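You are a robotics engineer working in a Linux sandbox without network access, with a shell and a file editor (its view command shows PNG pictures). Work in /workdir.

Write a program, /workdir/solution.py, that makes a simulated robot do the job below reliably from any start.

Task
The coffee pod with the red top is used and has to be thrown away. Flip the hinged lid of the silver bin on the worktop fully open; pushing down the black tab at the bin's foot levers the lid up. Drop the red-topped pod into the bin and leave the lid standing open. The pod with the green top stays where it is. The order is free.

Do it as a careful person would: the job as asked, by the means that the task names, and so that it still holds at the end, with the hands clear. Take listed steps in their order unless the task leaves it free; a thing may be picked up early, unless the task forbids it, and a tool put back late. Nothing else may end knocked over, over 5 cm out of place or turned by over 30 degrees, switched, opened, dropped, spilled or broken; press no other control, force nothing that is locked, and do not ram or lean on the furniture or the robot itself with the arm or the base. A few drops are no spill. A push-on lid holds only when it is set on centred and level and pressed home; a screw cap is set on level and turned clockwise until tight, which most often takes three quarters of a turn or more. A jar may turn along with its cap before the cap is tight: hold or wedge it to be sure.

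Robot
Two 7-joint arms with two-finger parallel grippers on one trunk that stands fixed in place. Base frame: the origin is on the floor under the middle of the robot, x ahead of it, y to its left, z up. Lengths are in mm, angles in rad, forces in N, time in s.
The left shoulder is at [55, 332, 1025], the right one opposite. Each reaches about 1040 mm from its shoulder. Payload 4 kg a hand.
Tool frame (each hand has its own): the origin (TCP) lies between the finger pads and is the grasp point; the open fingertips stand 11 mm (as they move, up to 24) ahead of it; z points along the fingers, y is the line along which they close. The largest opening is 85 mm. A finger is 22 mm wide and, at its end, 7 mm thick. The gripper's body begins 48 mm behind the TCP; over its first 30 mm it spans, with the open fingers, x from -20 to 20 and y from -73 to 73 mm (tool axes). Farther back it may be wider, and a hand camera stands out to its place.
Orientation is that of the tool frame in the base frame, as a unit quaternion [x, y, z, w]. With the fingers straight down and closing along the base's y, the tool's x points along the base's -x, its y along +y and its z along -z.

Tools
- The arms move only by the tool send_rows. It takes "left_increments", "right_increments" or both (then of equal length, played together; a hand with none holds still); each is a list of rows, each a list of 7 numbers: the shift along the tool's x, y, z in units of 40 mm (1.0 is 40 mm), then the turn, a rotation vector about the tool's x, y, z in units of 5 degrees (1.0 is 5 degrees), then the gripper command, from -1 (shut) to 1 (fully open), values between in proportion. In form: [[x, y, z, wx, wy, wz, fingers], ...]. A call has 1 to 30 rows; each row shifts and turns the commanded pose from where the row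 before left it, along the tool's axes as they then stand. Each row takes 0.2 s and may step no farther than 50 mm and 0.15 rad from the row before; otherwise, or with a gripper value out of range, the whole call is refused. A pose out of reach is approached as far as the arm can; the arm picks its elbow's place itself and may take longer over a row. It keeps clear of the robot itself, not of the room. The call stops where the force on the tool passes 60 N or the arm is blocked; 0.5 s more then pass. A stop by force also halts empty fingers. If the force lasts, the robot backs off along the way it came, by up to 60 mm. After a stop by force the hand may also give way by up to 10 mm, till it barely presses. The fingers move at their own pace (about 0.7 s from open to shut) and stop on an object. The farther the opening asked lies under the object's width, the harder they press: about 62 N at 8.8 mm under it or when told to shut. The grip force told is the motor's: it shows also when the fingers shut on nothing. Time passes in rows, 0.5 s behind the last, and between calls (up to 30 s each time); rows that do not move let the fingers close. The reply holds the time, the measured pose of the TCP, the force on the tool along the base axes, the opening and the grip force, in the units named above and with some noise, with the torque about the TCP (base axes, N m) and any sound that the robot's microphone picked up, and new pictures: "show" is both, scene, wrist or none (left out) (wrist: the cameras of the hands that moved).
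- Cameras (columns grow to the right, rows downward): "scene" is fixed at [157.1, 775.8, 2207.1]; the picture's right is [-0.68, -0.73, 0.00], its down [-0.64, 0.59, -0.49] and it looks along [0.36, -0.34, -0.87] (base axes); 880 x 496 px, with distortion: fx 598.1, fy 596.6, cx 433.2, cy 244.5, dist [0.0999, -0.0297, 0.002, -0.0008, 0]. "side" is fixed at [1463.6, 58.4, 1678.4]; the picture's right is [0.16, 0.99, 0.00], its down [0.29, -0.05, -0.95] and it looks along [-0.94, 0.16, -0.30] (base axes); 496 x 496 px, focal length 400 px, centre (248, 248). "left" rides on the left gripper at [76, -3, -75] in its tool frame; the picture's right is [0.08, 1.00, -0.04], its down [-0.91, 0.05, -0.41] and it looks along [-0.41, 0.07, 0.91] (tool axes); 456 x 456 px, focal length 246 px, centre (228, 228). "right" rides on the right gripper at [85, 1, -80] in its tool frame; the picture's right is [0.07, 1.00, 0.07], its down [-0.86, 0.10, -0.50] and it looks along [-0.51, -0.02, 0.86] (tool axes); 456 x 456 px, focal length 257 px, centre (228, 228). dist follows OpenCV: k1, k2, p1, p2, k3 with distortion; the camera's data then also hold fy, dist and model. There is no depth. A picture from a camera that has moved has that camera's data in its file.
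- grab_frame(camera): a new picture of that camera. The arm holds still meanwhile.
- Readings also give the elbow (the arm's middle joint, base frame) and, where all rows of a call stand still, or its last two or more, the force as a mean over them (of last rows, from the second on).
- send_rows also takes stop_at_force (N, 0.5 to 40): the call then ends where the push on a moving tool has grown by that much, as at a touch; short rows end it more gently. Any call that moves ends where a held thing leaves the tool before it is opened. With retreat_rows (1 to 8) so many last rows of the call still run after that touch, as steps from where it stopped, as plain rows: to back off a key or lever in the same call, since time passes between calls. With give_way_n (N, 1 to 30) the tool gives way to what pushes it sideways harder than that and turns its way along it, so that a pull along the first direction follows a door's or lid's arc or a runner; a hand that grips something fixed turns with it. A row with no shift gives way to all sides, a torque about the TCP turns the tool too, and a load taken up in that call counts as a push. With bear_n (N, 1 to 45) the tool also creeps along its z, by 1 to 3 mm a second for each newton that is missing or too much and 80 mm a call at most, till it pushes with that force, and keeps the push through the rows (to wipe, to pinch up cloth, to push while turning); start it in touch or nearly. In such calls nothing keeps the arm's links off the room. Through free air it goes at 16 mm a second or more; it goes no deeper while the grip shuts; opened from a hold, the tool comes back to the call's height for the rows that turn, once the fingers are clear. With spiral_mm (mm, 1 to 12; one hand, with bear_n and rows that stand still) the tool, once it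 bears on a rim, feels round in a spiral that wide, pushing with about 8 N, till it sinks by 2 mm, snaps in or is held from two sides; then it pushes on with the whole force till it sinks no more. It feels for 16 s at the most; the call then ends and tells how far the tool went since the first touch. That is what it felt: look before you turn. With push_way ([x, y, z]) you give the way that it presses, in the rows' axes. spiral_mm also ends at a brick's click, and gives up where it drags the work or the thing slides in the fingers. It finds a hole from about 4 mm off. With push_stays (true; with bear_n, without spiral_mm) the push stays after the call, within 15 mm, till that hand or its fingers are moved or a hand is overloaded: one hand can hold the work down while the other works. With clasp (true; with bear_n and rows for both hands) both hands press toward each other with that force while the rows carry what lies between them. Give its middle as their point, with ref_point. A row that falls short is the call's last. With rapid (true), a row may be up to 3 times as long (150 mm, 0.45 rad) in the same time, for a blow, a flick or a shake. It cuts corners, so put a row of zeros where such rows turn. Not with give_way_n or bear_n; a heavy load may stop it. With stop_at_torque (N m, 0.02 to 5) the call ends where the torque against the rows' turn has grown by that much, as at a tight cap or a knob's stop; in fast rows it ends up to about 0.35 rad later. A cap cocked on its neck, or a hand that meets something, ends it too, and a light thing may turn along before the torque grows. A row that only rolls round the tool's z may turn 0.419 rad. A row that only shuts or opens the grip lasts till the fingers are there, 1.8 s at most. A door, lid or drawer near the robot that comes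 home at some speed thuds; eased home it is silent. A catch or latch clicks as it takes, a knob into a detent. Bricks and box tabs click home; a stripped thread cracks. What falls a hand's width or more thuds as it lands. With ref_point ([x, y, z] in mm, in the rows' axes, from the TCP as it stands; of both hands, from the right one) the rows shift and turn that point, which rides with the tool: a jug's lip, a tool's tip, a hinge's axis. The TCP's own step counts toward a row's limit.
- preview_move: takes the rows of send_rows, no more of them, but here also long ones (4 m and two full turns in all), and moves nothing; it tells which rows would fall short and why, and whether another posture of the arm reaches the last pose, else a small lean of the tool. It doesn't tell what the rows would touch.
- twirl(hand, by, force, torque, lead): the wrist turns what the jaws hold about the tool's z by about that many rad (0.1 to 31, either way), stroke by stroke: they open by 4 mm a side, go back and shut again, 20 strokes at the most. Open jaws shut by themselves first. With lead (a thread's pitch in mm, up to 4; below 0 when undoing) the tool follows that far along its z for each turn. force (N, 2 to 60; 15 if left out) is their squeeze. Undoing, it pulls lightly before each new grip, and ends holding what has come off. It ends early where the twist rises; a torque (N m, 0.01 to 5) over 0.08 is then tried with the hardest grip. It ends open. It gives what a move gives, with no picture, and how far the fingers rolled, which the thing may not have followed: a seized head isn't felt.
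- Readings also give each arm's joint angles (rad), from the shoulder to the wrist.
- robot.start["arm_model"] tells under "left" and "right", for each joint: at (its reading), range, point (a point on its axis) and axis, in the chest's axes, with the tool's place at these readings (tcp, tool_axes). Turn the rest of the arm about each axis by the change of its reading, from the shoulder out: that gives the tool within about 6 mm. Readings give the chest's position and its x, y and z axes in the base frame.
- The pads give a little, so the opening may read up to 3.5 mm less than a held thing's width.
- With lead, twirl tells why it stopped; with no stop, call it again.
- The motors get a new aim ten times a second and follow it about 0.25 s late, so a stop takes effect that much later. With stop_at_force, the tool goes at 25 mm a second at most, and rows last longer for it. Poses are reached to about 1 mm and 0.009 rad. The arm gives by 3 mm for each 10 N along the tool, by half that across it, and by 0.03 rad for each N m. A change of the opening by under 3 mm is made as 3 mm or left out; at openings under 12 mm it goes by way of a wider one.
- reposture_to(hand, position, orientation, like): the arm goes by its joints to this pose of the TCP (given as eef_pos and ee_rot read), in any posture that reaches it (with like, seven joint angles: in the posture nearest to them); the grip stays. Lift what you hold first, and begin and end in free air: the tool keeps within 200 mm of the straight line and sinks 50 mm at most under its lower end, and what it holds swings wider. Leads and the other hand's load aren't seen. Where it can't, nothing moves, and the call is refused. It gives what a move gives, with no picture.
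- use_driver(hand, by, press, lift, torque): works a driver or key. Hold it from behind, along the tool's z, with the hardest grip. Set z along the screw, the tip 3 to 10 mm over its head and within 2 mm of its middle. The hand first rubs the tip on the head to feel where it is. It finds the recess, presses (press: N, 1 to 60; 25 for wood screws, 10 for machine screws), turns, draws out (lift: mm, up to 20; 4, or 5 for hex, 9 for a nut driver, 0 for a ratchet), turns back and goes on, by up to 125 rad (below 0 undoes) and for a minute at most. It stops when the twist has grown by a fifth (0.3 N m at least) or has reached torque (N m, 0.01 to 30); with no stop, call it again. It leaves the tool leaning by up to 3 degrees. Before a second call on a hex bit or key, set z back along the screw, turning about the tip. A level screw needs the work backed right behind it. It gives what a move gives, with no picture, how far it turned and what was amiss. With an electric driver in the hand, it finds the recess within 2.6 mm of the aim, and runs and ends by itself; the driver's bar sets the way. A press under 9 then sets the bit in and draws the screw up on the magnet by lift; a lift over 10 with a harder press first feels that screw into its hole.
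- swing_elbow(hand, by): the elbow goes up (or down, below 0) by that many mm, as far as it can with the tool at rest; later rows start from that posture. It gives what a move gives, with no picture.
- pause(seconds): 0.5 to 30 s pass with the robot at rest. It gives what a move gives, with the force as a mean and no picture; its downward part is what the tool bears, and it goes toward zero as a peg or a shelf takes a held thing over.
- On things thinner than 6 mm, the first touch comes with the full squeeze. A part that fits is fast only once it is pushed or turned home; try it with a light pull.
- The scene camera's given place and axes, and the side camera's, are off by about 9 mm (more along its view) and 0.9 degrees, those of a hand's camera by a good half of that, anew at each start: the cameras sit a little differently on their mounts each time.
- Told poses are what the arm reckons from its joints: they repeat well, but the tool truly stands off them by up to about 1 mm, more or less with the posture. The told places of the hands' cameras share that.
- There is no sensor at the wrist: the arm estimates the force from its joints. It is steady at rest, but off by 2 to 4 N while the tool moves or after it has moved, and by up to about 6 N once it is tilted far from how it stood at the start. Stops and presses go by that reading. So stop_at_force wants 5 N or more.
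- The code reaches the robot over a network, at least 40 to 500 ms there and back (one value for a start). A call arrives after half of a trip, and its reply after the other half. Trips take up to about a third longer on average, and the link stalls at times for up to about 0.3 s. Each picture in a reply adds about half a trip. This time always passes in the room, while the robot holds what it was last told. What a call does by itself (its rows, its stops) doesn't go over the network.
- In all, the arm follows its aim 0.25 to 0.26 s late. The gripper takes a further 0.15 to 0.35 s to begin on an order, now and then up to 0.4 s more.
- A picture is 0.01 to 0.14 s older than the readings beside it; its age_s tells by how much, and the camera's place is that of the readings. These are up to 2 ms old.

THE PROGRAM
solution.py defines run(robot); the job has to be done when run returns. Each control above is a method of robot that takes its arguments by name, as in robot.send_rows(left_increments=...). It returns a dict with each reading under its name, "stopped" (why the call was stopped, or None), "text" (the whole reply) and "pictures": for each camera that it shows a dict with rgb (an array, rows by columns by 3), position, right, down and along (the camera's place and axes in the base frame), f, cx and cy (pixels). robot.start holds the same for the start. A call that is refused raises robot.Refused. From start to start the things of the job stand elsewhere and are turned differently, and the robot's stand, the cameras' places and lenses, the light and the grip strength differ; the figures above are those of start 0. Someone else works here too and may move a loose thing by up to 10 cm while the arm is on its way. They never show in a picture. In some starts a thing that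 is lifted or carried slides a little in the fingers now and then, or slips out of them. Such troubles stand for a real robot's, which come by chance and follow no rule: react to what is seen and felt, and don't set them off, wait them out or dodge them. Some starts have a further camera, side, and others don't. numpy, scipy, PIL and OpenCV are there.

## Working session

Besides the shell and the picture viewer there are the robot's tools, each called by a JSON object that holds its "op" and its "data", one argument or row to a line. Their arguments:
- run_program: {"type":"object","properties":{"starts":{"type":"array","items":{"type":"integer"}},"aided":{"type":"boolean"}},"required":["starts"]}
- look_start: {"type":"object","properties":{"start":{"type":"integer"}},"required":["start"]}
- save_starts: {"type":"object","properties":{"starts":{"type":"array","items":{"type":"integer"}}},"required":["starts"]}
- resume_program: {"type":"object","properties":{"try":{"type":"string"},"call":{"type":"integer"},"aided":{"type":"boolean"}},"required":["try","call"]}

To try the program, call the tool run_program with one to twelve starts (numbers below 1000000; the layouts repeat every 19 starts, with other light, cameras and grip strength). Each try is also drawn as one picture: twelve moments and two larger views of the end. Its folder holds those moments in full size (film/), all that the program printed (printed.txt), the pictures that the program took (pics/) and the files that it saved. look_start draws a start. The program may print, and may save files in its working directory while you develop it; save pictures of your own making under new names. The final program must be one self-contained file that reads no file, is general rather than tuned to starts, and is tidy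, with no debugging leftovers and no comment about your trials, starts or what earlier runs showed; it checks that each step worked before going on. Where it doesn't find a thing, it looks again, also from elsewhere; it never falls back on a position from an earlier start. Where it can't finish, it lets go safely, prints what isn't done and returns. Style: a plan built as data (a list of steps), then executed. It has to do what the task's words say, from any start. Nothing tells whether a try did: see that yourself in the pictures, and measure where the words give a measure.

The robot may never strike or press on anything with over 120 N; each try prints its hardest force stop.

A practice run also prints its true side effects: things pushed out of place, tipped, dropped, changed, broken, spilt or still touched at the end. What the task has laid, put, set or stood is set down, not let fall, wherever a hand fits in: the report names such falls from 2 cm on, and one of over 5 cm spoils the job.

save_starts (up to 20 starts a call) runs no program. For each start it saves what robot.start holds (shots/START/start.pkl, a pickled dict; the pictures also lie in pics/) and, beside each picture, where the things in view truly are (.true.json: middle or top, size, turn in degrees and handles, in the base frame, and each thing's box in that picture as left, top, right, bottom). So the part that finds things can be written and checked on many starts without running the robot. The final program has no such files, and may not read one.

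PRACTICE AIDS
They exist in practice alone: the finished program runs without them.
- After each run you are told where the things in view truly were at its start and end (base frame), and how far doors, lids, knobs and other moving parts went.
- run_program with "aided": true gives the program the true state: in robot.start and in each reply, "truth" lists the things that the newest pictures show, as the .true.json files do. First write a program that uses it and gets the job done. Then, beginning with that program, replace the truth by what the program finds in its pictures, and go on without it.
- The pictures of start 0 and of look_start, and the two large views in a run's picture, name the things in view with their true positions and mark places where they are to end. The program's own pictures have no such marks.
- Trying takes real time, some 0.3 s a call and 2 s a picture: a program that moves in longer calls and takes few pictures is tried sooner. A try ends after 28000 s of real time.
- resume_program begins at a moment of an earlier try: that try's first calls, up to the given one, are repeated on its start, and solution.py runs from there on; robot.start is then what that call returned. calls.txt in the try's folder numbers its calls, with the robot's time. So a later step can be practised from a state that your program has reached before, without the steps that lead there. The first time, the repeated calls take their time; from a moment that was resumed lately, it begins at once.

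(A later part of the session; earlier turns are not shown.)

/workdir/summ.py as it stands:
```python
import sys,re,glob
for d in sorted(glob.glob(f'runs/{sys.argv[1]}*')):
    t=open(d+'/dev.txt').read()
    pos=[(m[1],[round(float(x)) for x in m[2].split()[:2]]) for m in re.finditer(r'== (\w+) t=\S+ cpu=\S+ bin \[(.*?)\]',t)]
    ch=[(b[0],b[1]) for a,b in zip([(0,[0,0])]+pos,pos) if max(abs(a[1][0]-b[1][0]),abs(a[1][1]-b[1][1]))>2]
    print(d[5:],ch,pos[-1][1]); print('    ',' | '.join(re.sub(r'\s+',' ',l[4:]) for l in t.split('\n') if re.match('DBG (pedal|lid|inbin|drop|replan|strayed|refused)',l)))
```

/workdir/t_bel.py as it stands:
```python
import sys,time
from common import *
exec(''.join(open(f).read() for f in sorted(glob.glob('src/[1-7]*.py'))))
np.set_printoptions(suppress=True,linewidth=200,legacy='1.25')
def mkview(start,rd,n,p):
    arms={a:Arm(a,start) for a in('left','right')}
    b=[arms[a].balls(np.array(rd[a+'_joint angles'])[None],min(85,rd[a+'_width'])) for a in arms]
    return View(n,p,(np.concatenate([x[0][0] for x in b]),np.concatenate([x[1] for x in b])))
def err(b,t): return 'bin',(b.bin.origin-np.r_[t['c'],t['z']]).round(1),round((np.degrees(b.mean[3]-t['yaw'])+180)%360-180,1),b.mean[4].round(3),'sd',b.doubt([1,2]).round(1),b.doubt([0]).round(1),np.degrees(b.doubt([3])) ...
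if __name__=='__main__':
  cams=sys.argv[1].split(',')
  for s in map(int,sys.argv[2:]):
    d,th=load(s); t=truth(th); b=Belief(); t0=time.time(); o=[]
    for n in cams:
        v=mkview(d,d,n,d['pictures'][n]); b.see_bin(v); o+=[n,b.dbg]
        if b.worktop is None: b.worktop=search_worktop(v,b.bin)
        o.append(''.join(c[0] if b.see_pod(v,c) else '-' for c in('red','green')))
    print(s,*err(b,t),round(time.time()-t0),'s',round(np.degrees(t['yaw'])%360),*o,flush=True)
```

```bash
cd /workdir && cat src/40_plan.py src/45_strokes.py src/50_hand.py
```

```text
# --------------------------------------------------------------------------- motion planning

UNFIT = -1000.0


def rehearse(spaces, pos, rot, seeds, rounds):
    """Postures along runs of poses; their clearance, slack and widest joint step; and how unworkable they are."""
    arm = spaces[0].arm
    track, missed = [np.clip(seeds, arm.low, arm.high)], 0.0
    for k in range(len(spaces)):
        reached, error = arm.solve(track[-1], pos[:, k], rot[:, k], 6 if k else rounds)
        track, missed = track + [reached], np.maximum(missed, error)
    room = np.min([space.clearance(q, in_rows=k > 0) for k, (space, q) in enumerate(zip(spaces, track[1:]))], 0)
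    slack = np.min([arm.slack(q) for q in track[1:]], 0)
    track = np.stack(track[1:], 1)
    jump = np.abs(np.diff(track, axis=1)).max((1, 2), initial=0)
    return track, room, slack, jump, np.max([missed - 2, 100 * (0.07 - slack), 100 * (jump - 0.65)], 0)


@dataclass
class Stroke:
    """A run of tool poses that one arm can follow, with its surroundings and its posture at each."""
    score: float
    spaces: tuple
    pos: np.ndarray
    rot: np.ndarray
    postures: np.ndarray
    lead_in: tuple = ()     # postures that lead to its beginning, where these were planned with it

    @property
    def bin(self):
        return self.spaces[0].bin

    def works_from(self, posture):
        """Whether the stroke begins at this posture and can be followed from it."""
        track, room, _, _, lack = rehearse(self.spaces, self.pos[None], self.rot[None], posture[None], 6)
        return np.abs(track[0, 0] - posture).max() < 0.05 and room[0] > 4 and lack[0] <= 0

    def following(self, old, new):
        """The same stroke for a thing that is now known to stand in the new frame, not the old."""
        return replace(self, pos=new.to_base(old.to_local(self.pos)), rot=new.axes @ old.axes.T @ self.rot)


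def best_strokes(shape, posture, least=6.0, ample=35.0, detour=2.5, haste=0.0, anchored=False):
    """Breed strokes of one shape for merit, clearance and ease. Returns the workable ones, best first.

    shape(pick) draws its free quantities by pick(low, high). It returns their merit and a list of
    stages, each with a space, positions and orientations. Anchored strokes begin in the given posture.
    """
    def express(genes):
        columns = iter(genes.T)
        merit, stages = shape(lambda low, high: low + (high - low) * next(columns))
        spaces, pos, rot = zip(*stages)
        return merit, spaces, np.stack(pos, 1), np.stack(rot, 1)

    def parents(fitness, count):
        pool = np.argsort(-fitness)[:max(np.sum(fitness > UNFIT), 120)]
        return pool[(RNG.random(count) ** 2 * len(pool)).astype(int)]

    def mutated(genes, width):
        return (genes + RNG.normal(0, width, genes.shape) * RNG.random((len(genes), 1))) % 1

    genes = RNG.random((3000, 14))
    for last in (False, False, False, True):
        merit, spaces, pos, rot = express(genes)
        arm = spaces[0].arm
        room = np.min([space.hand_clearance(pos[:, k], rot[:, k]) for k, space in enumerate(spaces)], 0)
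        lack = np.maximum(least - room, 0.3 * (norm(pos - 310 * rot[..., 2] - arm.shoulder).max(1) - 720))
        fitness = np.where(lack > 0, UNFIT - lack, merit + np.minimum(room, ample))
        if last or np.sum(fitness > UNFIT) > 300:
            break
        genes = mutated(genes[parents(fitness, 2000)], 0.2)

    genes = genes[parents(fitness, 1000)]
    seeds = RNG.uniform(arm.low, arm.high, (len(genes), 7)) * 0.8
    seeds[::2] = posture + RNG.normal(0, 0.5, seeds[::2].shape)
    strokes = []
    for generation in range(12):
        merit, spaces, pos, rot = express(genes)
        seeds = np.where(anchored, posture, seeds)
        track, room, slack, jump, lack = rehearse(spaces, pos, rot, seeds, 10 if generation else 35)
        lack = np.maximum(lack, least - room)
        score = (merit + np.minimum(room, ample) + 50 * np.minimum(slack, 0.35) - haste * jump
                 - 25 * arm.swivel(track[:, 0]) ** 3 - detour * norm(track[:, 0] - posture))
        fitness = np.where(lack > 0, UNFIT - lack, score)
        strokes += [Stroke(score[i], spaces, pos[i], rot[i], track[i]) for i in np.flatnonzero(fitness > UNFIT)]
        roomy, hopeless = np.any((lack <= 0) & (room > least + 8)), lack.min() > 25
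        if generation >= 2 and (roomy or hopeless):
            break
        chosen = parents(fitness, 400)
        genes, seeds = mutated(genes[chosen], 0.1), track[chosen, 0] + RNG.normal(0, 0.15, (len(chosen), 7))
    return sorted(strokes, key=lambda stroke: -stroke.score)


def distinct(strokes, count):
    """The best few strokes that differ clearly in posture."""
    chosen = []
    for stroke in strokes:
        if len(chosen) < count and all(norm(stroke.postures[0] - other.postures[0]) > 1.2 for other in chosen):
            chosen.append(stroke)
    return chosen


def between(a, b, step=0.03):
    return np.linspace(a, b, int(norm(b - a) / step) + 2)


def along(way):
    return np.concatenate([between(a, b) for a, b in zip(way, way[1:])])


def find_way(space, start, goal, margin):
    """Postures that lead from start to goal by straight joint moves, or None (RRT-Connect)."""
    ends = np.array([start, goal])
    at_ends = space.clearance(ends) - 3

    def free_part(a, b):
        """The postures from a toward b up to the first tight one, and whether they get to b."""
        q = between(a, b)
        wanted = np.minimum((at_ends + 40 * norm(q[:, None] - ends)).min(1), margin)
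        tight = np.flatnonzero(space.clearance(q) < wanted)
        return (q[:tight[0]], False) if len(tight) else (q, True)

    def grow(tree, target):
        branch = min(tree, key=lambda way: norm(way[-1] - target))
        q, whole = free_part(branch[-1], target)
        if whole or len(q) > 5:
            tree.append(branch + [target if whole else q[int(0.7 * len(q))]])
            return tree[-1], whole
        return branch, False

    def shorten(way):
        for _ in range(60):
            if len(way) < 3:
                break
            i, j = np.sort(RNG.choice(len(way) - 1, 2, replace=False))
            a, b = (way[k] + RNG.random() * (way[k + 1] - way[k]) for k in (i, j))
            if free_part(a, b)[1]:
                way = way[:i + 1] + [a, b] + way[j + 1:]
        short, i = [way[0]], 0
        while i < len(way) - 1:
            i = next(j for j in range(len(way) - 1, i, -1) if j == i + 1 or free_part(way[i], way[j])[1])
            short.append(way[i])
        return short

    if free_part(start, goal)[1]:
        return [start, goal]
    trees = [[[start]], [[goal]]]
    for attempt in range(300):
        side = attempt % 2
        near = start + RNG.random() * (goal - start) if attempt % 4 < 2 else ends[side]
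        target = near + RNG.normal(0, RNG.uniform(0.2, 1.0), 7)
        first, _ = grow(trees[side], np.clip(target, space.arm.low + 0.15, space.arm.high - 0.15))
        second, met = grow(trees[1 - side], first[-1])
        if met:
            way = first + second[-2::-1]
            return shorten(way[::-1] if side else way)
    return None


def short_legs(arm, a, b):
    """Cut a joint move into legs along which the tool goes fairly straight and no joint sags."""
    points = arm.chain(np.linspace(a, b, 11))[0]
    pos, heights = points[:, 7], points[..., 2]
    bulge = norm(pos - np.linspace(pos[0], pos[-1], 11)).max()
    sag = (heights[0] - heights).max() - max(pos[0, 2] - pos[-1, 2], 0)
    if bulge < 60 and sag < 45 and np.abs(b - a).max() < 1.6:
        return [b]
    return short_legs(arm, a, (a + b) / 2) + short_legs(arm, (a + b) / 2, b)


def leading_point(rot, way):
    """From the TCP to the part of the shut fingertips that touches first when they move that way."""
    sideways = np.clip(np.einsum("nij,ni->nj", rot[..., :2], np.broadcast_to(way, rot.shape[:2])) * 8, -1, 1)
    return np.einsum("nij,nj->ni", rot[..., :2], sideways * [11, 7]) + fingertip(SHUT) * rot[..., 2]


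def pedal_stages(space, rot, pick):
    """Shut fingers over the pedal, then with the pedal down."""
    out, aside = pick(-4, 12), pick(-35, 35)
    touch = space.bin.to_base(PEDAL_SPOT + np.c_[out, aside, 0 * out]) - leading_point(rot, -UP)
    over = replace(space, opening=SHUT, lid_angles=(0.0,))
    down = replace(over, touching=True, pedal=18.0, lid_angles=tuple(np.linspace(0, LID_OPEN, 7)))
    merit = -0.012 * aside ** 2 - 0.1 * out ** 2
    return merit, [(over, touch + 35 * UP, rot), (down, touch - PEDAL_TRAVEL * UP, rot)]


def lid_stage(space, angle, spot, rot, standoff=0.0):
    """Shut fingertips at, or a little before, a spot on the lid's underside."""
    lid = lid_frame(space.bin, angle)
    pos = lid.to_base(spot + (LID_UNDERSIDE - standoff) * UP) - leading_point(rot, lid.axes[:, 2])
    return replace(space, opening=SHUT, lid_angles=(angle,), touching=not standoff), pos, rot


def pedal_strokes(space, posture):
    def shape(pick):
        steep = pick(0.3, 1.4)
        merit, stages = pedal_stages(space, aimed(direction(pick(-PI, PI), -steep), pick(-PI, PI)), pick)
        return merit + 15 * np.sin(steep), stages

    return best_strokes(shape, posture)


def push_strokes(space, posture, first):
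    """Shut fingers before the underside of the raised lid, on with it to its stop, and back off."""
    def shape(pick):
        spot = direction(pick(-2, 2), 0.0) * 108 * np.sqrt(pick(0, 1))[:, None]
        slant = pick(0.05, 1.5)
        grip = aimed(direction(pick(-PI, PI), slant), pick(-PI, PI))
        lag = pick(0, 1) * np.minimum(slant / 0.8, 1)
        stages = []
        for angle, standoff in [(first, 32), (first, 0), ((first + LID_OPEN) / 2, 0), (LID_OPEN, 0), (LID_OPEN, 40)]:
            rot = lid_frame(space.bin, angle).axes @ turn(np.outer(lag, [0, angle - LID_OPEN, 0])) @ grip
            stages.append(lid_stage(space, angle, spot, rot, standoff))
        return 0.25 * spot[:, 0] + 15 * np.minimum(slant, 0.9), stages

    return best_strokes(shape, posture)


def catch_strokes(space, posture):
    """For one hand alone: pedal down, up under the sinking lid, on with it to its stop, and back off."""
    def shape(pick):
        bearing, roll = pick(-0.9, 0.9), pick(-PI, PI)
        spot = direction(bearing, 0.0) * pick(92, 106)[:, None]
        heading = np.arctan2(*space.bin.axes[1::-1, 0]) + PI + bearing + pick(-1.3, 1.3)
        low = aimed(direction(heading + pick(-0.5, 0.5), -pick(0.3, 0.9)), roll + pick(-0.5, 0.5))
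        level = aimed(direction(heading, pick(-0.3, 0.25)), roll)
        high = aimed(direction(heading + pick(-0.8, 0.8), pick(0, 1)), roll + pick(-1.2, 1.2))
        merit, stages = pedal_stages(space, low, pick)
        start, caught = stages[-1][1], lid_stage(space, LID_CAUGHT, spot, level)[1]
        beside = caught + 66 * unit(spot) @ space.bin.axes.T
        lid_shut = replace(stages[0][0], touching=True)
        for share, pos in ((0.33, start + 0.36 * (beside - start)), (0.66, start + 0.72 * (beside - start)),
                           (0.95, 0.55 * beside + 0.45 * caught), (1.0, caught)):
            stages.append((lid_shut, pos, turn(share * turn_between(low, level)) @ low))
        for share in np.linspace(0, 1, 8):
            angle = LID_CAUGHT + share * (LID_OPEN - LID_CAUGHT)
            stages.append(lid_stage(space, angle, spot, turn(share * turn_between(level, high)) @ level))
        stages.append(lid_stage(space, LID_OPEN, spot, high, 40))
        slant = high[..., 2] @ lid_frame(space.bin, LID_OPEN).axes[:, 2]
        return np.where(slant > 0.03, merit + 10 * slant - 5 * np.abs(bearing), 2 * UNFIT), stages

    return best_strokes(shape, posture, haste=40)


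def grasp_strokes(space, posture, foot, fallen_axis, cramped):
    """Open fingers short of the pod, round it, and lifting it.

    A fallen pod is best taken across its axis, not corner to corner. In a cramped place the fingers may come askew.
    """
    def shape(pick):
        lean, roll = pick(0.02, 1.4 if cramped else 1.1), cramped * pick(-0.5, 0.5)
        rot = aimed(direction(pick(-PI, PI), lean - PI / 2), PI * np.round(pick(0, 1)) + roll / np.sin(lean))
        at = foot + (POD_HEIGHT / 2 if fallen else GRIP_HEIGHT) * UP - (8 if fallen or cramped else 0) * rot[..., 2]
        back = unit(cramped * pick(0, 2)[:, None] * unit(UP - rot[..., 1] * rot[:, 2:, 1]) - rot[..., 2])
        skew = np.arcsin(np.abs(rot[..., 1] @ fallen_axis).clip(0, 1)) if fallen else 0.0
        return -12 * np.abs(lean - 0.4) - 40 * np.abs(roll) - 50 * np.sin(2 * skew) - 8 * skew, [
            (free, at + 80 * back, rot), (replace(free, touching=True), at, rot),
            (replace(free, opening=2 * POD_RADIUS), at + 60 * unit(UP + cramped * back), rot)]

    fallen, free = fallen_axis is not None, replace(space, opening=RELEASE if cramped else OPEN)
    return best_strokes(shape, posture, least=2 if cramped else 6)


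def drop_stages(space, rot, pick):
    """The pod over the bin's mouth, then in it."""
    aside, height = pick(0, 55), pick(-30, 50)
    at = space.bin.to_base(direction(pick(-PI, PI), 0.0) * aside[:, None] + np.outer(BIN_HEIGHT + height, UP))
    over = at - 45 * rot[..., 2] + np.outer(55 - height + 30 * rot[:, 2, 2], UP).clip(0)
    return -0.25 * (aside + height), [(replace(space, opening=2 * POD_RADIUS, load=POD_BULK), over, rot),
                                      (replace(space, opening=RELEASE, load=POD_BULK), at, rot)]


def drop_strokes(space, posture):
    def shape(pick):
        fingers = direction(pick(-PI, PI), -pick(0.07, 1.52))
        return drop_stages(space, aimed(fingers, PI * np.round(pick(0, 1)) + pick(-0.3, 0.3)), pick)

    return best_strokes(shape, posture, least=10, detour=6)


def carry_strokes(space, posture):
    """From that posture in one short curve over the bin's rim and into its mouth."""
    def shape(pick):
        tilt = turn(np.c_[pick(-0.5, 0.5), pick(-1.1, 1.1)] @ np.eye(2, 3))
        last = turn(np.outer(pick(-2.2, 2.2), UP)) @ first @ tilt
        merit, stages = drop_stages(space, last, pick)
        loaded, end, _ = stages[0]
        bend = direction(bearing + pick(-1.6, 1.6), 0.0) * pick(150, 520)[:, None] + np.outer(pick(280, 540), UP)
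        shares, pace = np.linspace(0, 1, 11) ** 1.3, np.exp(pick(-0.4, 0.7))[:, None]
        curve = [(1 - s) ** 2 * start + 2 * s * (1 - s) * (space.bin.origin + bend) + s ** 2 * end for s in shares]
        turns = [turn(s ** pace * turn_between(first, last)) @ first for s in shares]
        merit -= space.carrying_cost(np.array(curve)) + 10 * norm(last[:, 2] - first[:, 2])
        return merit + 2 * UNFIT * (last[:, 2, 2] > -0.07), [*zip([loaded] * len(shares), curve, turns), stages[1]]

    start, first = space.arm.pose(posture[None])
    bearing = np.arctan2(*(start[0] - space.bin.origin)[1::-1])
    strokes = best_strokes(shape, posture, least=12, haste=20, anchored=True)[:30]
    return [stroke for stroke in strokes if stroke.spaces[0].clearance(along(stroke.postures)).min() > 11]


def detour_strokes(space, posture):
    """From that posture by any free way to the bin's mouth and into it."""
    strokes = []
    for drop in distinct(drop_strokes(space, posture), 3):
        ways = (find_way(drop.spaces[0], posture, drop.postures[0], margin) for margin in (28, 16))
        way = next(filter(None, ways), None)
        if way:
            cost = space.carrying_cost(space.arm.pose(along(way))[0])
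            strokes.append(replace(drop, score=drop.score - cost, lead_in=way))
    return sorted(strokes, key=lambda stroke: -stroke.score)


def view_strokes(space, posture, target, side, distance, strictness):
    """Poses from which the hand's camera sees the target, best from that far and, more or less strictly, that side."""
    def shape(pick):
        back = unit(unit(side) + pick(0, 1.3)[:, None] * direction(pick(-PI, PI), np.arcsin(pick(-1, 1))))
        far = pick(0.85, 1.7)
        rot = aimed(-back, pick(-PI, PI)) @ aimed(space.arm.gaze[None], np.zeros(1))[0].T
        eye = target + distance * back * far[:, None]
        merit = strictness * (back @ unit(side) - 1) - 50 * np.abs(far - 1)
        merit[hidden_by_bin(space.bin, space.lid_angles[-1], eye, target)] = 2 * UNFIT
        return merit, [(space, eye - rot @ space.arm.eye, rot)]

    return best_strokes(shape, posture, least=20, ample=50, detour=5)


def rest_strokes(space, posture, things):
    """Poses beside the hand's own shoulder, well away from the things."""
    def shape(pick):
        pos = np.c_[pick(120, 380), pick(380, 640) * np.sign(space.arm.shoulder[1]), pick(1100, 1260)]
        rot = aimed(direction(pick(-PI, PI), -pick(0.9, 1.55)), pick(-PI, PI))
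        return 0.2 * np.minimum(norm((pos[:, None] - things)[..., :2]).min(1), 480), [(space, pos, rot)]

    return best_strokes(shape, posture, least=20, ample=70, detour=6)


# ---------------------------------------------------------------------------- moving the hands

class Hand:
    """One hand of the robot: its latest readings and the calls that move it."""

    def __init__(self, name, robot, readings):
        self.name, self.robot, self.readings = name, robot, readings
        self.arm = Arm(name, robot.start)
        self.opening = min(float(self.read("width")), OPEN)
        self.way_out = None

    def read(self, what):
        return np.array(self.readings[f"{self.name}_{what}"], float)

    @property
    def pos(self):
        return self.read("eef_pos")

    @property
    def rot(self):
        return Rotation.from_quat(self.read("ee_rot")).as_matrix()

    @property
    def posture(self):
        return self.read("joint angles")

    def send(self, rows, **options):
        """Play rows of shifts and turns in tool axes. Returns why they were stopped, or None."""
        for first in range(0, len(rows), 30):
            scaled = [[*map(float, row[:3] / 40), *map(float, np.degrees(row[3:]) / 5),
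                       float(2 * self.opening / OPEN - 1)] for row in rows[first:first + 30]]
            self.readings.update(self.robot.send_rows(**{f"{self.name}_increments": scaled}, **options))
            stopped = self.readings["stopped"]
            self.stop_leaning()
            if stopped:
                return stopped
        return None

    def leans(self):
        """Whether the last reply told of this arm's links touching something."""
        return any(f"the {self.name} " in line and "leant on" in line for line in self.readings["text"].splitlines())

    def stop_leaning(self):
        if self.leans():
            with suppress(self.robot.Refused):
                self.robot.swing_elbow(hand=self.name, by=30)
            self.readings.update(self.robot.pause(seconds=0.5))

    def glide(self, positions, orientations=None, step=20.0, **options):
        """Go straight through the poses, by step mm a row. Returns why it was stopped, or None."""
        pos, rot, rows = self.pos, self.rot, []
        for k, target in enumerate(positions):
            spin = np.zeros(3) if orientations is None else turn_between(rot, orientations[k])
            count = int(max(norm(target - pos) / step, norm(spin) / 0.1)) + 1
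            for _ in range(count):
                rows.append(np.r_[(target - pos) @ rot, spin @ rot] / count)
                rot = turn(spin / count) @ rot
            pos = target
        return self.send(rows, **options)

    def grip(self, opening):
        if opening != self.opening:
            self.opening = opening
            self.send(np.zeros((2, 6)))

    def whip(self, positions, orientations):
        """Go through the poses as fast as the arm can, one row each."""
        pos, rot = np.r_[[self.pos], positions], np.r_[[self.rot], orientations]
        moves = np.stack([np.diff(pos, axis=0), turn_between(rot[:-1], rot[1:])], 1)
        return self.send((moves @ rot[:-1]).reshape(-1, 6), rapid=True)

    def swing(self, posture):
        """Go by the joints to a nearby posture. Returns why it was stopped, or None."""
        pos, rot = self.arm.pose(np.linspace(self.posture, posture, 6)[1:])
        try:
            self.readings.update(self.robot.reposture_to(
                hand=self.name, position=pos[-1].tolist(),
                orientation=Rotation.from_matrix(rot[-1]).as_quat().tolist(), like=posture.tolist()))
        except self.robot.Refused:
            return self.glide(pos, rot, step=30)
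        return self.readings["stopped"]

    def back_off(self):
        """Leave what the fingers are at by the way they came."""
        way, self.way_out = self.way_out, None
        if way:
            self.glide(*way, step=8)

    def holds(self):
        """Whether something the size of a pod is squeezed between the fingers."""
        return self.read("grasp_force") > 3 and self.read("width") > POD_RADIUS

    def hold_on(self):
        """Close the fingers a little at a time till they have the pod firmly, as it may have slid in them."""
        while self.read("grasp_force") < 25 and self.opening > 30:
            self.grip(min(self.opening - 5, 2 * POD_RADIUS - 8))
        if not self.holds():
            raise Trouble("the pod is not in the fingers")
```

{"op": "run_program", "data": {
  "starts": [500,501,502,503,504,505,506,507,508,509,510,511]
}}

```text
start 500: the program ran to its end; ended at 174 s after 90 calls; force stops 0; side effects: none; picture: runs/032_start500/film.png
truly, at the start (base frame, mm): trash can lid middle [717.0, 156.0, 1279.0], turned to -0.0 degrees (shut 0.0, open 94.0); dark roast pod middle [910.0, -157.0, 937.0], turned -119.0 degrees; house blend pod middle [462.0, 175.0, 937.0], turned -45.0 degrees; trash can pedal middle [597.0, 68.0, 955.0], turned to -0.0 degrees (shut 0.0, open 6.0); trash can middle [718.0, 156.0, 1088.0], turned -54.0 degrees
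truly, at the end (base frame, mm): trash can lid middle [837.0, 244.0, 1390.0], turned to 94.0 degrees (shut 0.0, open 94.0); dark roast pod middle [647.0, 200.0, 961.0], turned -169.0 degrees
truly, parts that move: trash can lid turns from 0 (shut) to 94 (open) degrees: -0 at the start, -0 to 94 on the way, 94 at the end; trash can pedal turns from 0 (shut) to 6 (open) degrees: -0 at the start, -0 to 6.5 on the way, -0 at the end; peninsula top drawer slides from 0 (shut) to 410 (open) mm: 0 at the start, 0 to 0 on the way, 0 at the end
NOTE 51.3 send_rows heard: click
NOTE 146.5 send_rows heard: thud

start 501: the program ran to its end; ended at 208 s after 99 calls; force stops 0; side effects: none; picture: runs/032_start501/film.png
truly, at the start (base frame, mm): trash can lid middle [751.0, 15.0, 1269.0], turned to -0.0 degrees (shut 0.0, open 94.0); dark roast pod middle [870.0, -242.0, 927.0], turned 71.0 degrees; house blend pod middle [519.0, 150.0, 927.0], turned -51.0 degrees
truly, at the end (base frame, mm): trash can lid middle [629.0, -70.0, 1379.0], turned to 94.0 degrees (shut 0.0, open 94.0)
truly, parts that move: trash can lid turns from 0 (shut) to 94 (open) degrees: -0 at the start, -0 to 94 on the way, 94 at the end; trash can pedal turns from 0 (shut) to 6 (open) degrees: -0 at the start, -0 to 6.5 on the way, -0 at the end; peninsula top drawer slides from 0 (shut) to 410 (open) mm: 0 at the start, 0 to 0 on the way, 0 at the end
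NOTE 74.5 send_rows heard: click
NOTE 178.7 send_rows heard: thud

start 502: the program ran to its end; ended at 144 s after 73 calls; force stops 0; side effects: none; picture: runs/032_start502/film.png
truly, at the start (base frame, mm): trash can lid middle [663.0, 132.0, 1278.0], turned to -0.0 degrees (shut 0.0, open 94.0); dark roast pod middle [652.0, -278.0, 936.0], turned -25.0 degrees; house blend pod middle [549.0, 328.0, 936.0], turned -95.0 degrees; trash can pedal middle [517.0, 161.0, 953.0], turned to -0.0 degrees (shut 0.0, open 6.0); trash can middle [664.0, 132.0, 1087.0], turned -101.0 degrees
truly, at the end (base frame, mm): trash can lid middle [809.0, 103.0, 1388.0], turned to 94.0 degrees (shut 0.0, open 94.0)
truly, parts that move: trash can lid turns from 0 (shut) to 94 (open) degrees: -0 at the start, -0 to 94 on the way, 94 at the end; trash can pedal turns from 0 (shut) to 6 (open) degrees: -0 at the start, -0 to 6.5 on the way, -0 at the end; peninsula top drawer slides from 0 (shut) to 410 (open) mm: 0 at the start, 0 to 0 on the way, 0 at the end; filter tap lever turns from 0 (shut) to 60 (open) degrees: 0 at the start, 0 to 0 on the way, 0 at the end
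NOTE 39.3 send_rows heard: click
NOTE 131.3 send_rows heard: thud

start 503: the simulator could not run this start; take another

start 504: the program ran to its end; ended at 198 s after 93 calls; force stops 0; side effects: none; picture: runs/032_start504/film.png
truly, at the start (base frame, mm): trash can lid middle [708.0, 117.0, 1272.0], turned to -0.0 degrees (shut 0.0, open 94.0); dark roast pod middle [910.0, -140.0, 931.0], turned 70.0 degrees; house blend pod middle [467.0, 248.0, 931.0], turned -45.0 degrees; trash can middle [707.0, 118.0, 1082.0], turned 37.0 degrees
truly, at the end (base frame, mm): trash can lid middle [618.0, 236.0, 1383.0], turned to 94.0 degrees (shut 0.0, open 94.0)
truly, parts that move: trash can lid turns from 0 (shut) to 94 (open) degrees: -0 at the start, -0 to 94 on the way, 94 at the end; trash can pedal turns from 0 (shut) to 6 (open) degrees: -0 at the start, -0 to 6.5 on the way, -0 at the end; peninsula top drawer slides from 0 (shut) to 410 (open) mm: 0 at the start, 0 to 0 on the way, 0 at the end
NOTE 66.3 send_rows heard: click
NOTE 176.8 send_rows heard: thud

start 505: the program ran to its end; ended at 149 s after 83 calls; force stops 0; side effects: none; picture: runs/032_start505/film.png
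truly, at the start (base frame, mm): trash can lid middle [801.0, -586.0, 1276.0], turned to -0.0 degrees (shut 0.0, open 94.0); dark roast pod middle [518.0, -616.0, 934.0], turned 44.0 degrees; house blend pod middle [525.0, -175.0, 934.0], turned -85.0 degrees
truly, at the end (base frame, mm): trash can lid middle [737.0, -720.0, 1387.0], turned to 94.0 degrees (shut 0.0, open 94.0); dark roast pod middle [773.0, -563.0, 956.0], turned 76.0 degrees; trash can top [801.0, -587.0, 937.0], turned 154.0 degrees
truly, parts that move: trash can lid turns from 0 (shut) to 94 (open) degrees: -0 at the start, -0 to 94 on the way, 94 at the end; trash can pedal turns from 0 (shut) to 6 (open) degrees: -0 at the start, -0 to 6.5 on the way, -0 at the end; peninsula top drawer slides from 0 (shut) to 410 (open) mm: 0 at the start, 0 to 0 on the way, 0 at the end
NOTE 73.3 send_rows heard: click
NOTE 137.0 send_rows heard: thud

start 506: the simulator could not run this start; take another

start 507: the simulator could not run this start; take another

start 508: the program ran to its end; ended at 143 s after 71 calls; force stops 0; side effects: none; picture: runs/032_start508/film.png
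truly, at the start (base frame, mm): trash can lid middle [739.0, -33.0, 1278.0], turned to -0.0 degrees (shut 0.0, open 94.0); dark roast pod middle [411.0, -178.0, 937.0], turned 152.0 degrees; house blend pod middle [534.0, 253.0, 937.0], turned -97.0 degrees; trash can pedal middle [688.0, 107.0, 954.0], turned to -0.0 degrees (shut 0.0, open 6.0)
truly, at the end (base frame, mm): trash can lid middle [790.0, -173.0, 1389.0], turned to 94.0 degrees (shut 0.0, open 94.0)
truly, parts that move: trash can lid turns from 0 (shut) to 94 (open) degrees: -0 at the start, -0 to 94 on the way, 94 at the end; trash can pedal turns from 0 (shut) to 6 (open) degrees: -0 at the start, -0 to 6.5 on the way, -0 at the end
NOTE 34.1 send_rows heard: click
NOTE 129.9 send_rows heard: thud

start 509: the program ran to its end; ended at 168 s after 87 calls; force stops 0; side effects: none; picture: runs/032_start509/film.png
truly, at the start (base frame, mm): trash can lid middle [699.0, 85.0, 1269.0], turned to -0.0 degrees (shut 0.0, open 94.0); dark roast pod middle [905.0, -167.0, 927.0], turned -127.0 degrees; house blend pod middle [485.0, 256.0, 927.0], turned -46.0 degrees; trash can pedal middle [579.0, -4.0, 945.0], turned to -0.0 degrees (shut 0.0, open 6.0); trash can middle [699.0, 86.0, 1078.0], turned -53.0 degrees
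truly, at the end (base frame, mm): trash can lid middle [818.0, 174.0, 1380.0], turned to 94.0 degrees (shut 0.0, open 94.0); trash can top [700.0, 86.0, 930.0], turned -53.0 degrees
truly, parts that move: trash can lid turns from 0 (shut) to 94 (open) degrees: -0 at the start, -0 to 94 on the way, 94 at the end; trash can pedal turns from 0 (shut) to 6 (open) degrees: -0 at the start, -0 to 6.5 on the way, -0 at the end; peninsula top drawer slides from 0 (shut) to 410 (open) mm: 0 at the start, 0 to 0 on the way, 0 at the end
NOTE 44.0 send_rows heard: click
NOTE 141.3 send_rows heard: thud

start 510: the program ran to its end; ended at 172 s after 81 calls; force stops 0; side effects: none; picture: runs/032_start510/film.png
truly, at the start (base frame, mm): trash can lid middle [609.0, 335.0, 1281.0], turned to -0.0 degrees (shut 0.0, open 94.0); dark roast pod middle [771.0, 71.0, 940.0], turned -178.0 degrees; trash can pedal middle [532.0, 207.0, 957.0], turned to -0.0 degrees (shut 0.0, open 6.0); trash can middle [610.0, 336.0, 1091.0], turned -31.0 degrees; house blend pod middle [509.0, 511.0, 940.0], turned -86.0 degrees
truly, at the end (base frame, mm): trash can lid middle [686.0, 463.0, 1392.0], turned to 94.0 degrees (shut 0.0, open 94.0); house blend pod middle [509.0, 511.0, 940.0], turned -86.0 degrees
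truly, parts that move: trash can lid turns from 0 (shut) to 94 (open) degrees: -0 at the start, -0 to 94 on the way, 94 at the end; trash can pedal turns from 0 (shut) to 6 (open) degrees: -0 at the start, -0 to 6.5 on the way, -0 at the end; filter tap lever turns from 0 (shut) to 60 (open) degrees: 0 at the start, 0 to 0 on the way, 0 at the end; peninsula top drawer slides from 0 (shut) to 410 (open) mm: 0 at the start, 0 to 0 on the way, 0 at the end
NOTE 56.7 send_rows heard: click
NOTE 154.9 send_rows heard: thud

start 511: the simulator could not run this start; take another
```

```bash
cd /workdir && ls runs | tail -20 && cat t_end.py && python summ.py 032 2>&1 | tail -40; df -h /workdir /tmp | cat; free -m
```

```text
031_start442
031_start444
031_start445
031_start448
031_start449
031_start450
031_start454
031_start455
032_start500
032_start501
032_start502
032_start503
032_start504
032_start505
032_start506
032_start507
032_start508
032_start509
032_start510
032_start511
from t_bel import *
ims=[]
for d in sys.argv[2:]:
    st,L=pickle.load(open(d+'/log.pkl','rb'))
    for e in L[-int(sys.argv[1]):-1]:
        n,p=e['pics'][-1]
        if n in('left','right'): ims.append((255*(p['rgb']/255)**0.6).astype(np.uint8))
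sheet(ims,4,'v/a.png')
032_start500 [('find_bin', [717, 150]), ('inspect_bin', [716, 153])] [718, 156]
     pedal -1.3 | lid None [-0.1 0.9 -1.2] [-1.8 1. 3. ] | inbin True
032_start501 [('find_bin', [753, 20]), ('inspect_bin', [747, 18]), ('press_pedal', [750, 14])] [750, 13]
     pedal -4.6 | lid None [-0.2 -0.5 -0.8] [-0.8 0.1 -2. ] | inbin True
032_start502 [('find_bin', [665, 134])] [664, 133]
     pedal 1.8 | lid None [-0.2 0.9 -0. ] [ 1.3 0.2 -0.7] | inbin True
032_start503 [('find_bin', [536, -465]), ('inspect_bin', [539, -461]), ('press_pedal', [539, -464])] [541, -464]
     pedal 0.9 | lid None [-0. -0.2 -0. ] [-2.2 0.4 1.5] | inbin True
032_start504 [('find_bin', [707, 115])] [707, 117]
     pedal 0.9 | lid None [ 0.8 -0.4 -0.3] [1.8 1.2 3.8] | inbin False | inbin False
032_start505 [('find_bin', [800, -590]), ('inspect_bin', [799, -587])] [800, -587]
     pedal 0.6 | lid None [ 0.2 0.2 -0.2] [ 4.6 -1.7 1. ] | inbin True
032_start506 [('find_bin', [730, 251]), ('inspect_bin', [726, 253])] [727, 252]
     pedal -1.7 | lid None [ 0.4 -0.6 0.3] [-2.7 -2.1 2. ]
032_start507 [('find_bin', [627, 393]), ('inspect_bin', [624, 391])] [624, 392]
     pedal 1.7 | lid None [-0.9 -0.7 -0.5] [0.2 0.4 3.6]
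032_start508 [('find_bin', [738, -31]), ('inspect_bin', [739, -34])] [739, -34]
     pedal 2.1 | lid None [ 0.2 -0.4 0.5] [ 1.2 3.8 -1.2] | inbin True
032_start509 [('find_bin', [705, 85]), ('inspect_bin', [698, 85])] [698, 86]
     pedal 0.2 | lid None [-0.1 0.6 -0.7] [-0.3 -6. -2.8] | inbin True
032_start510 [('find_bin', [612, 339]), ('press_pedal', [609, 337])] [609, 335]
     pedal 2.8 | lid None [0.6 0.3 0.4] [ 0.6 -0.7 -1.1] | inbin True
032_start511 [('find_bin', [640, 332]), ('inspect_bin', [643, 331])] [642, 331]
     pedal 1.9 | lid None [ 0.5 -0. -0.3] [-1.1 0.1 -5.1] | inbin True
Filesystem      Size  Used Avail Use% Mounted on
/dev/vda        252G   11G   71G  14% /
/dev/vda        252G   11G   71G  14% /
               total        used        free      shared  buff/cache   available
Mem:            3984         368        3386          13         470        3616
Swap:              0           0           0
```

```bash
cd /workdir && for s in 503 506 507 511; do echo "=== $s"; ls -la runs/032_start$s; tail -n 8 runs/032_start$s/dev.txt | cut -c1-260; echo "-- printed"; cat runs/032_start$s/printed.txt 2>/dev/null | tail -5; echo "-- calls"; tail -n 4 runs/032_start$s/calls.txt 2>/dev/null | cut -c1-200; done; ls -la runs/032_start500
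```

```text
=== 503
total 120
drwxr-xr-x   4 agent agent  4096 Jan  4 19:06 .
drwxr-xr-x 131 agent agent  4096 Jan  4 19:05 ..
drwxr-xr-x   2 agent agent  4096 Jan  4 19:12 .link
-rw-r--r--   1 agent agent  4029 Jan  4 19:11 dev.txt
drwxr-xr-x   2 agent agent  4096 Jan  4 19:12 pics
-rw-r--r--   1 agent agent    66 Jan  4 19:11 printed.txt
-rw-r--r--   1 agent agent 94877 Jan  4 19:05 solution.py
DBG grip 68.0 68.4 0.1
== drop_pod t=155.3 cpu=0.7 bin [ 540.6 -463.9  905. ] 134.2 0.997 sd 1.7 lid 95.0 red [ 439.7 -843.5] ['bin', 'green', 'heading', 'red'] [288. 189. 328. 197.] [('left', 44), ('right', 88), ('right', 50)] 
   travel right [ 428. -442. 1322.] 52 t=158.2 cpu=0.0 
   study ['scene', 'side', 'right'] {'bin'}
DBG inbin True
== check_pod t=158.2 cpu=1.4 bin [ 540.6 -463.9  905. ] 134.2 0.997 sd 1.7 lid 95.0 red [ 439.7 -843.5] ['bin', 'green', 'heading', 'red'] [288. 189. 328. 197.] [('left', 44), ('right', 88), ('right', 50)] 
   travel right [ 127. -557. 1135.] 164 t=165.8 cpu=0.1 
== clear_hands t=165.8 cpu=0.6 bin [ 540.6 -463.9  905. ] 134.2 0.997 sd 1.7 lid 95.0 red [ 439.7 -843.5] ['bin', 'green', 'heading', 'red'] [288. 189. 328. 197.] [('left', 44), ('right', 88), ('right', 50)] 
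-- printed
NOTE 53.3 send_rows heard: click
NOTE 152.0 send_rows heard: thud
-- calls
=== 506
total 120
drwxr-xr-x   4 agent agent  4096 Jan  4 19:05 .
drwxr-xr-x 131 agent agent  4096 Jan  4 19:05 ..
drwxr-xr-x   2 agent agent  4096 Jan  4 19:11 .link
-rw-r--r--   1 agent agent  3174 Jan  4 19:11 dev.txt
drwxr-xr-x   2 agent agent  4096 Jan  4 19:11 pics
-rw-r--r--   1 agent agent    33 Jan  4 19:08 printed.txt
-rw-r--r--   1 agent agent 94877 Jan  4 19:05 solution.py
   travel left [ 133.  622. 1127.] 171 t=121.1 cpu=0.2 
DBG grip 85.0 84.7 0.0
   travel right [826.  34. 995.] 29 t=134.4 cpu=0.5 
   study ['scene', 'side', 'right'] {'green', 'bin'}
DBG grip 38.4 46.1 53.2
== pick_up_pod t=143.1 cpu=2.2 bin [726.8 251.9 921.9] 156.2 0.998 sd 1.4 lid 94.0 red [868.5  84.7] ['bin', 'green', 'heading', 'red'] [304. 117. 312. 125.] [('right', 33), ('left', 85), ('right', 29)] 
   study ['scene', 'side'] {'bin'}
   lid True 94.0
-- printed
NOTE 54.0 send_rows heard: click
-- calls
=== 507
total 120
drwxr-xr-x   4 agent agent  4096 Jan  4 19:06 .
drwxr-xr-x 131 agent agent  4096 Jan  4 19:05 ..
drwxr-xr-x   2 agent agent  4096 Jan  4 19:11 .link
-rw-r--r--   1 agent agent  3339 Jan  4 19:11 dev.txt
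drwxr-xr-x   2 agent agent  4096 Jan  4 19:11 pics
-rw-r--r--   1 agent agent    66 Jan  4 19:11 printed.txt
-rw-r--r--   1 agent agent 94877 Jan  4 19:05 solution.py
DBG grip 38.4 45.0 23.3
DBG grip 33.4 45.0 37.9
== pick_up_pod t=142.4 cpu=1.9 bin [624.  392.2 907.2] 191.6 0.999 sd 1.8 lid 93.5 red [716.2 103.7] ['bin', 'green', 'heading', 'red'] [236. 125. 248. 133.] [('right', 41), ('left', 83), ('left', 47)] 
   study ['scene', 'side'] {'bin'}
   lid True 94.0
NOTE 152.6 send_rows heard: thud
DBG grip 68.0 67.9 0.0
== drop_pod t=154.5 cpu=0.7 bin [624.  392.3 907.2] 191.6 0.999 sd 1.8 lid 94.0 red [716.2 103.7] ['bin', 'green', 'heading', 'red'] [236. 125. 248. 133.] [('right', 41), ('left', 83), ('left', 47)] 
-- printed
NOTE 50.1 send_rows heard: click
NOTE 152.6 send_rows heard: thud
-- calls
=== 511
total 120
drwxr-xr-x   4 agent agent  4096 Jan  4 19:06 .
drwxr-xr-x 131 agent agent  4096 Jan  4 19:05 ..
drwxr-xr-x   2 agent agent  4096 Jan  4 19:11 .link
-rw-r--r--   1 agent agent  3741 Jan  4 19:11 dev.txt
drwxr-xr-x   2 agent agent  4096 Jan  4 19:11 pics
-rw-r--r--   1 agent agent    66 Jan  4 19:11 printed.txt
-rw-r--r--   1 agent agent 94877 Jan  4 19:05 solution.py
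   lid True 94.5
NOTE 145.2 send_rows heard: thud
DBG grip 68.0 68.4 0.0
== drop_pod t=147.1 cpu=0.7 bin [642.2 331.  912.9] 181.4 0.999 sd 1.6 lid 94.5 red [784.   25.4] ['bin', 'green', 'heading', 'red'] [332. 181. 340. 193.] [('right', 42), ('left', 85), ('left', 44)] 
   travel left [ 576.  339. 1312.] 52 t=151.5 cpu=0.0 
   study ['scene', 'side', 'left'] {'bin'}
DBG inbin True
== check_pod t=151.5 cpu=1.5 bin [642.2 331.  912.9] 181.4 0.999 sd 1.6 lid 94.5 red [784.   25.4] ['bin', 'green', 'heading', 'red'] [332. 181. 340. 193.] [('right', 42), ('left', 85), ('left', 44)] 
-- printed
NOTE 55.3 send_rows heard: click
NOTE 145.2 send_rows heard: thud
-- calls
total 35676
drwxr-xr-x   4 agent agent     4096 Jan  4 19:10 .
drwxr-xr-x 131 agent agent     4096 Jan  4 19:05 ..
-rw-r--r--   1 agent agent     1964 Jan  1  1970 calls.txt
-rw-r--r--   1 agent agent     4300 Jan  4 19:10 dev.txt
drwxr-xr-x   2 agent agent     4096 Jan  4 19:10 film
-rw-r--r--   1 agent agent  1511459 Jan  1  1970 film.png
-rw-r--r--   1 agent agent 34870244 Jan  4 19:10 log.pkl
-rw-r--r--   1 agent agent    11999 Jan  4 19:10 moves.pkl
drwxr-xr-x   2 agent agent     4096 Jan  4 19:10 pics
-rw-r--r--   1 agent agent       66 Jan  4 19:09 printed.txt
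-rw-r--r--   1 agent agent    94877 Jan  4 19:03 solution.py
```

```bash
cd /workdir && OMP_NUM_THREADS=1 python t_end.py 2 runs/032_start{500,501,502,504,505,508,509,510} && cp v/a.png v/b.png && OMP_NUM_THREADS=1 python t_end.py 3 runs/032_start504; ls runs/032_start504/pics | tail -20; cat runs/032_start504/calls.txt | tail -25
```

```text
099_side.json
099_side.png
100_right.json
100_right.png
101_scene.json
101_scene.png
102_side.json
102_side.png
103_left.json
103_left.png
104_right.json
104_right.png
106_scene.json
106_scene.png
107_side.json
107_side.png
108_left.json
108_left.png
109_right.json
109_right.png
69 166.5 s send_rows
70 171.5 s send_rows
71 171.8 s grab_frame
72 172.2 s grab_frame
73 175.1 s send_rows
74 176.8 s send_rows
75 179.6 s send_rows
76 183.1 s reposture_to
77 184.6 s reposture_to
78 184.8 s grab_frame
79 185.2 s grab_frame
80 185.6 s grab_frame
81 188.6 s reposture_to
82 188.9 s grab_frame
83 189.3 s grab_frame
84 189.7 s grab_frame
85 190.4 s grab_frame
86 190.9 s grab_frame
87 191.2 s grab_frame
88 191.6 s grab_frame
89 196.8 s reposture_to
90 197.1 s grab_frame
91 197.5 s grab_frame
92 197.9 s grab_frame
93 198.2 s grab_frame
```

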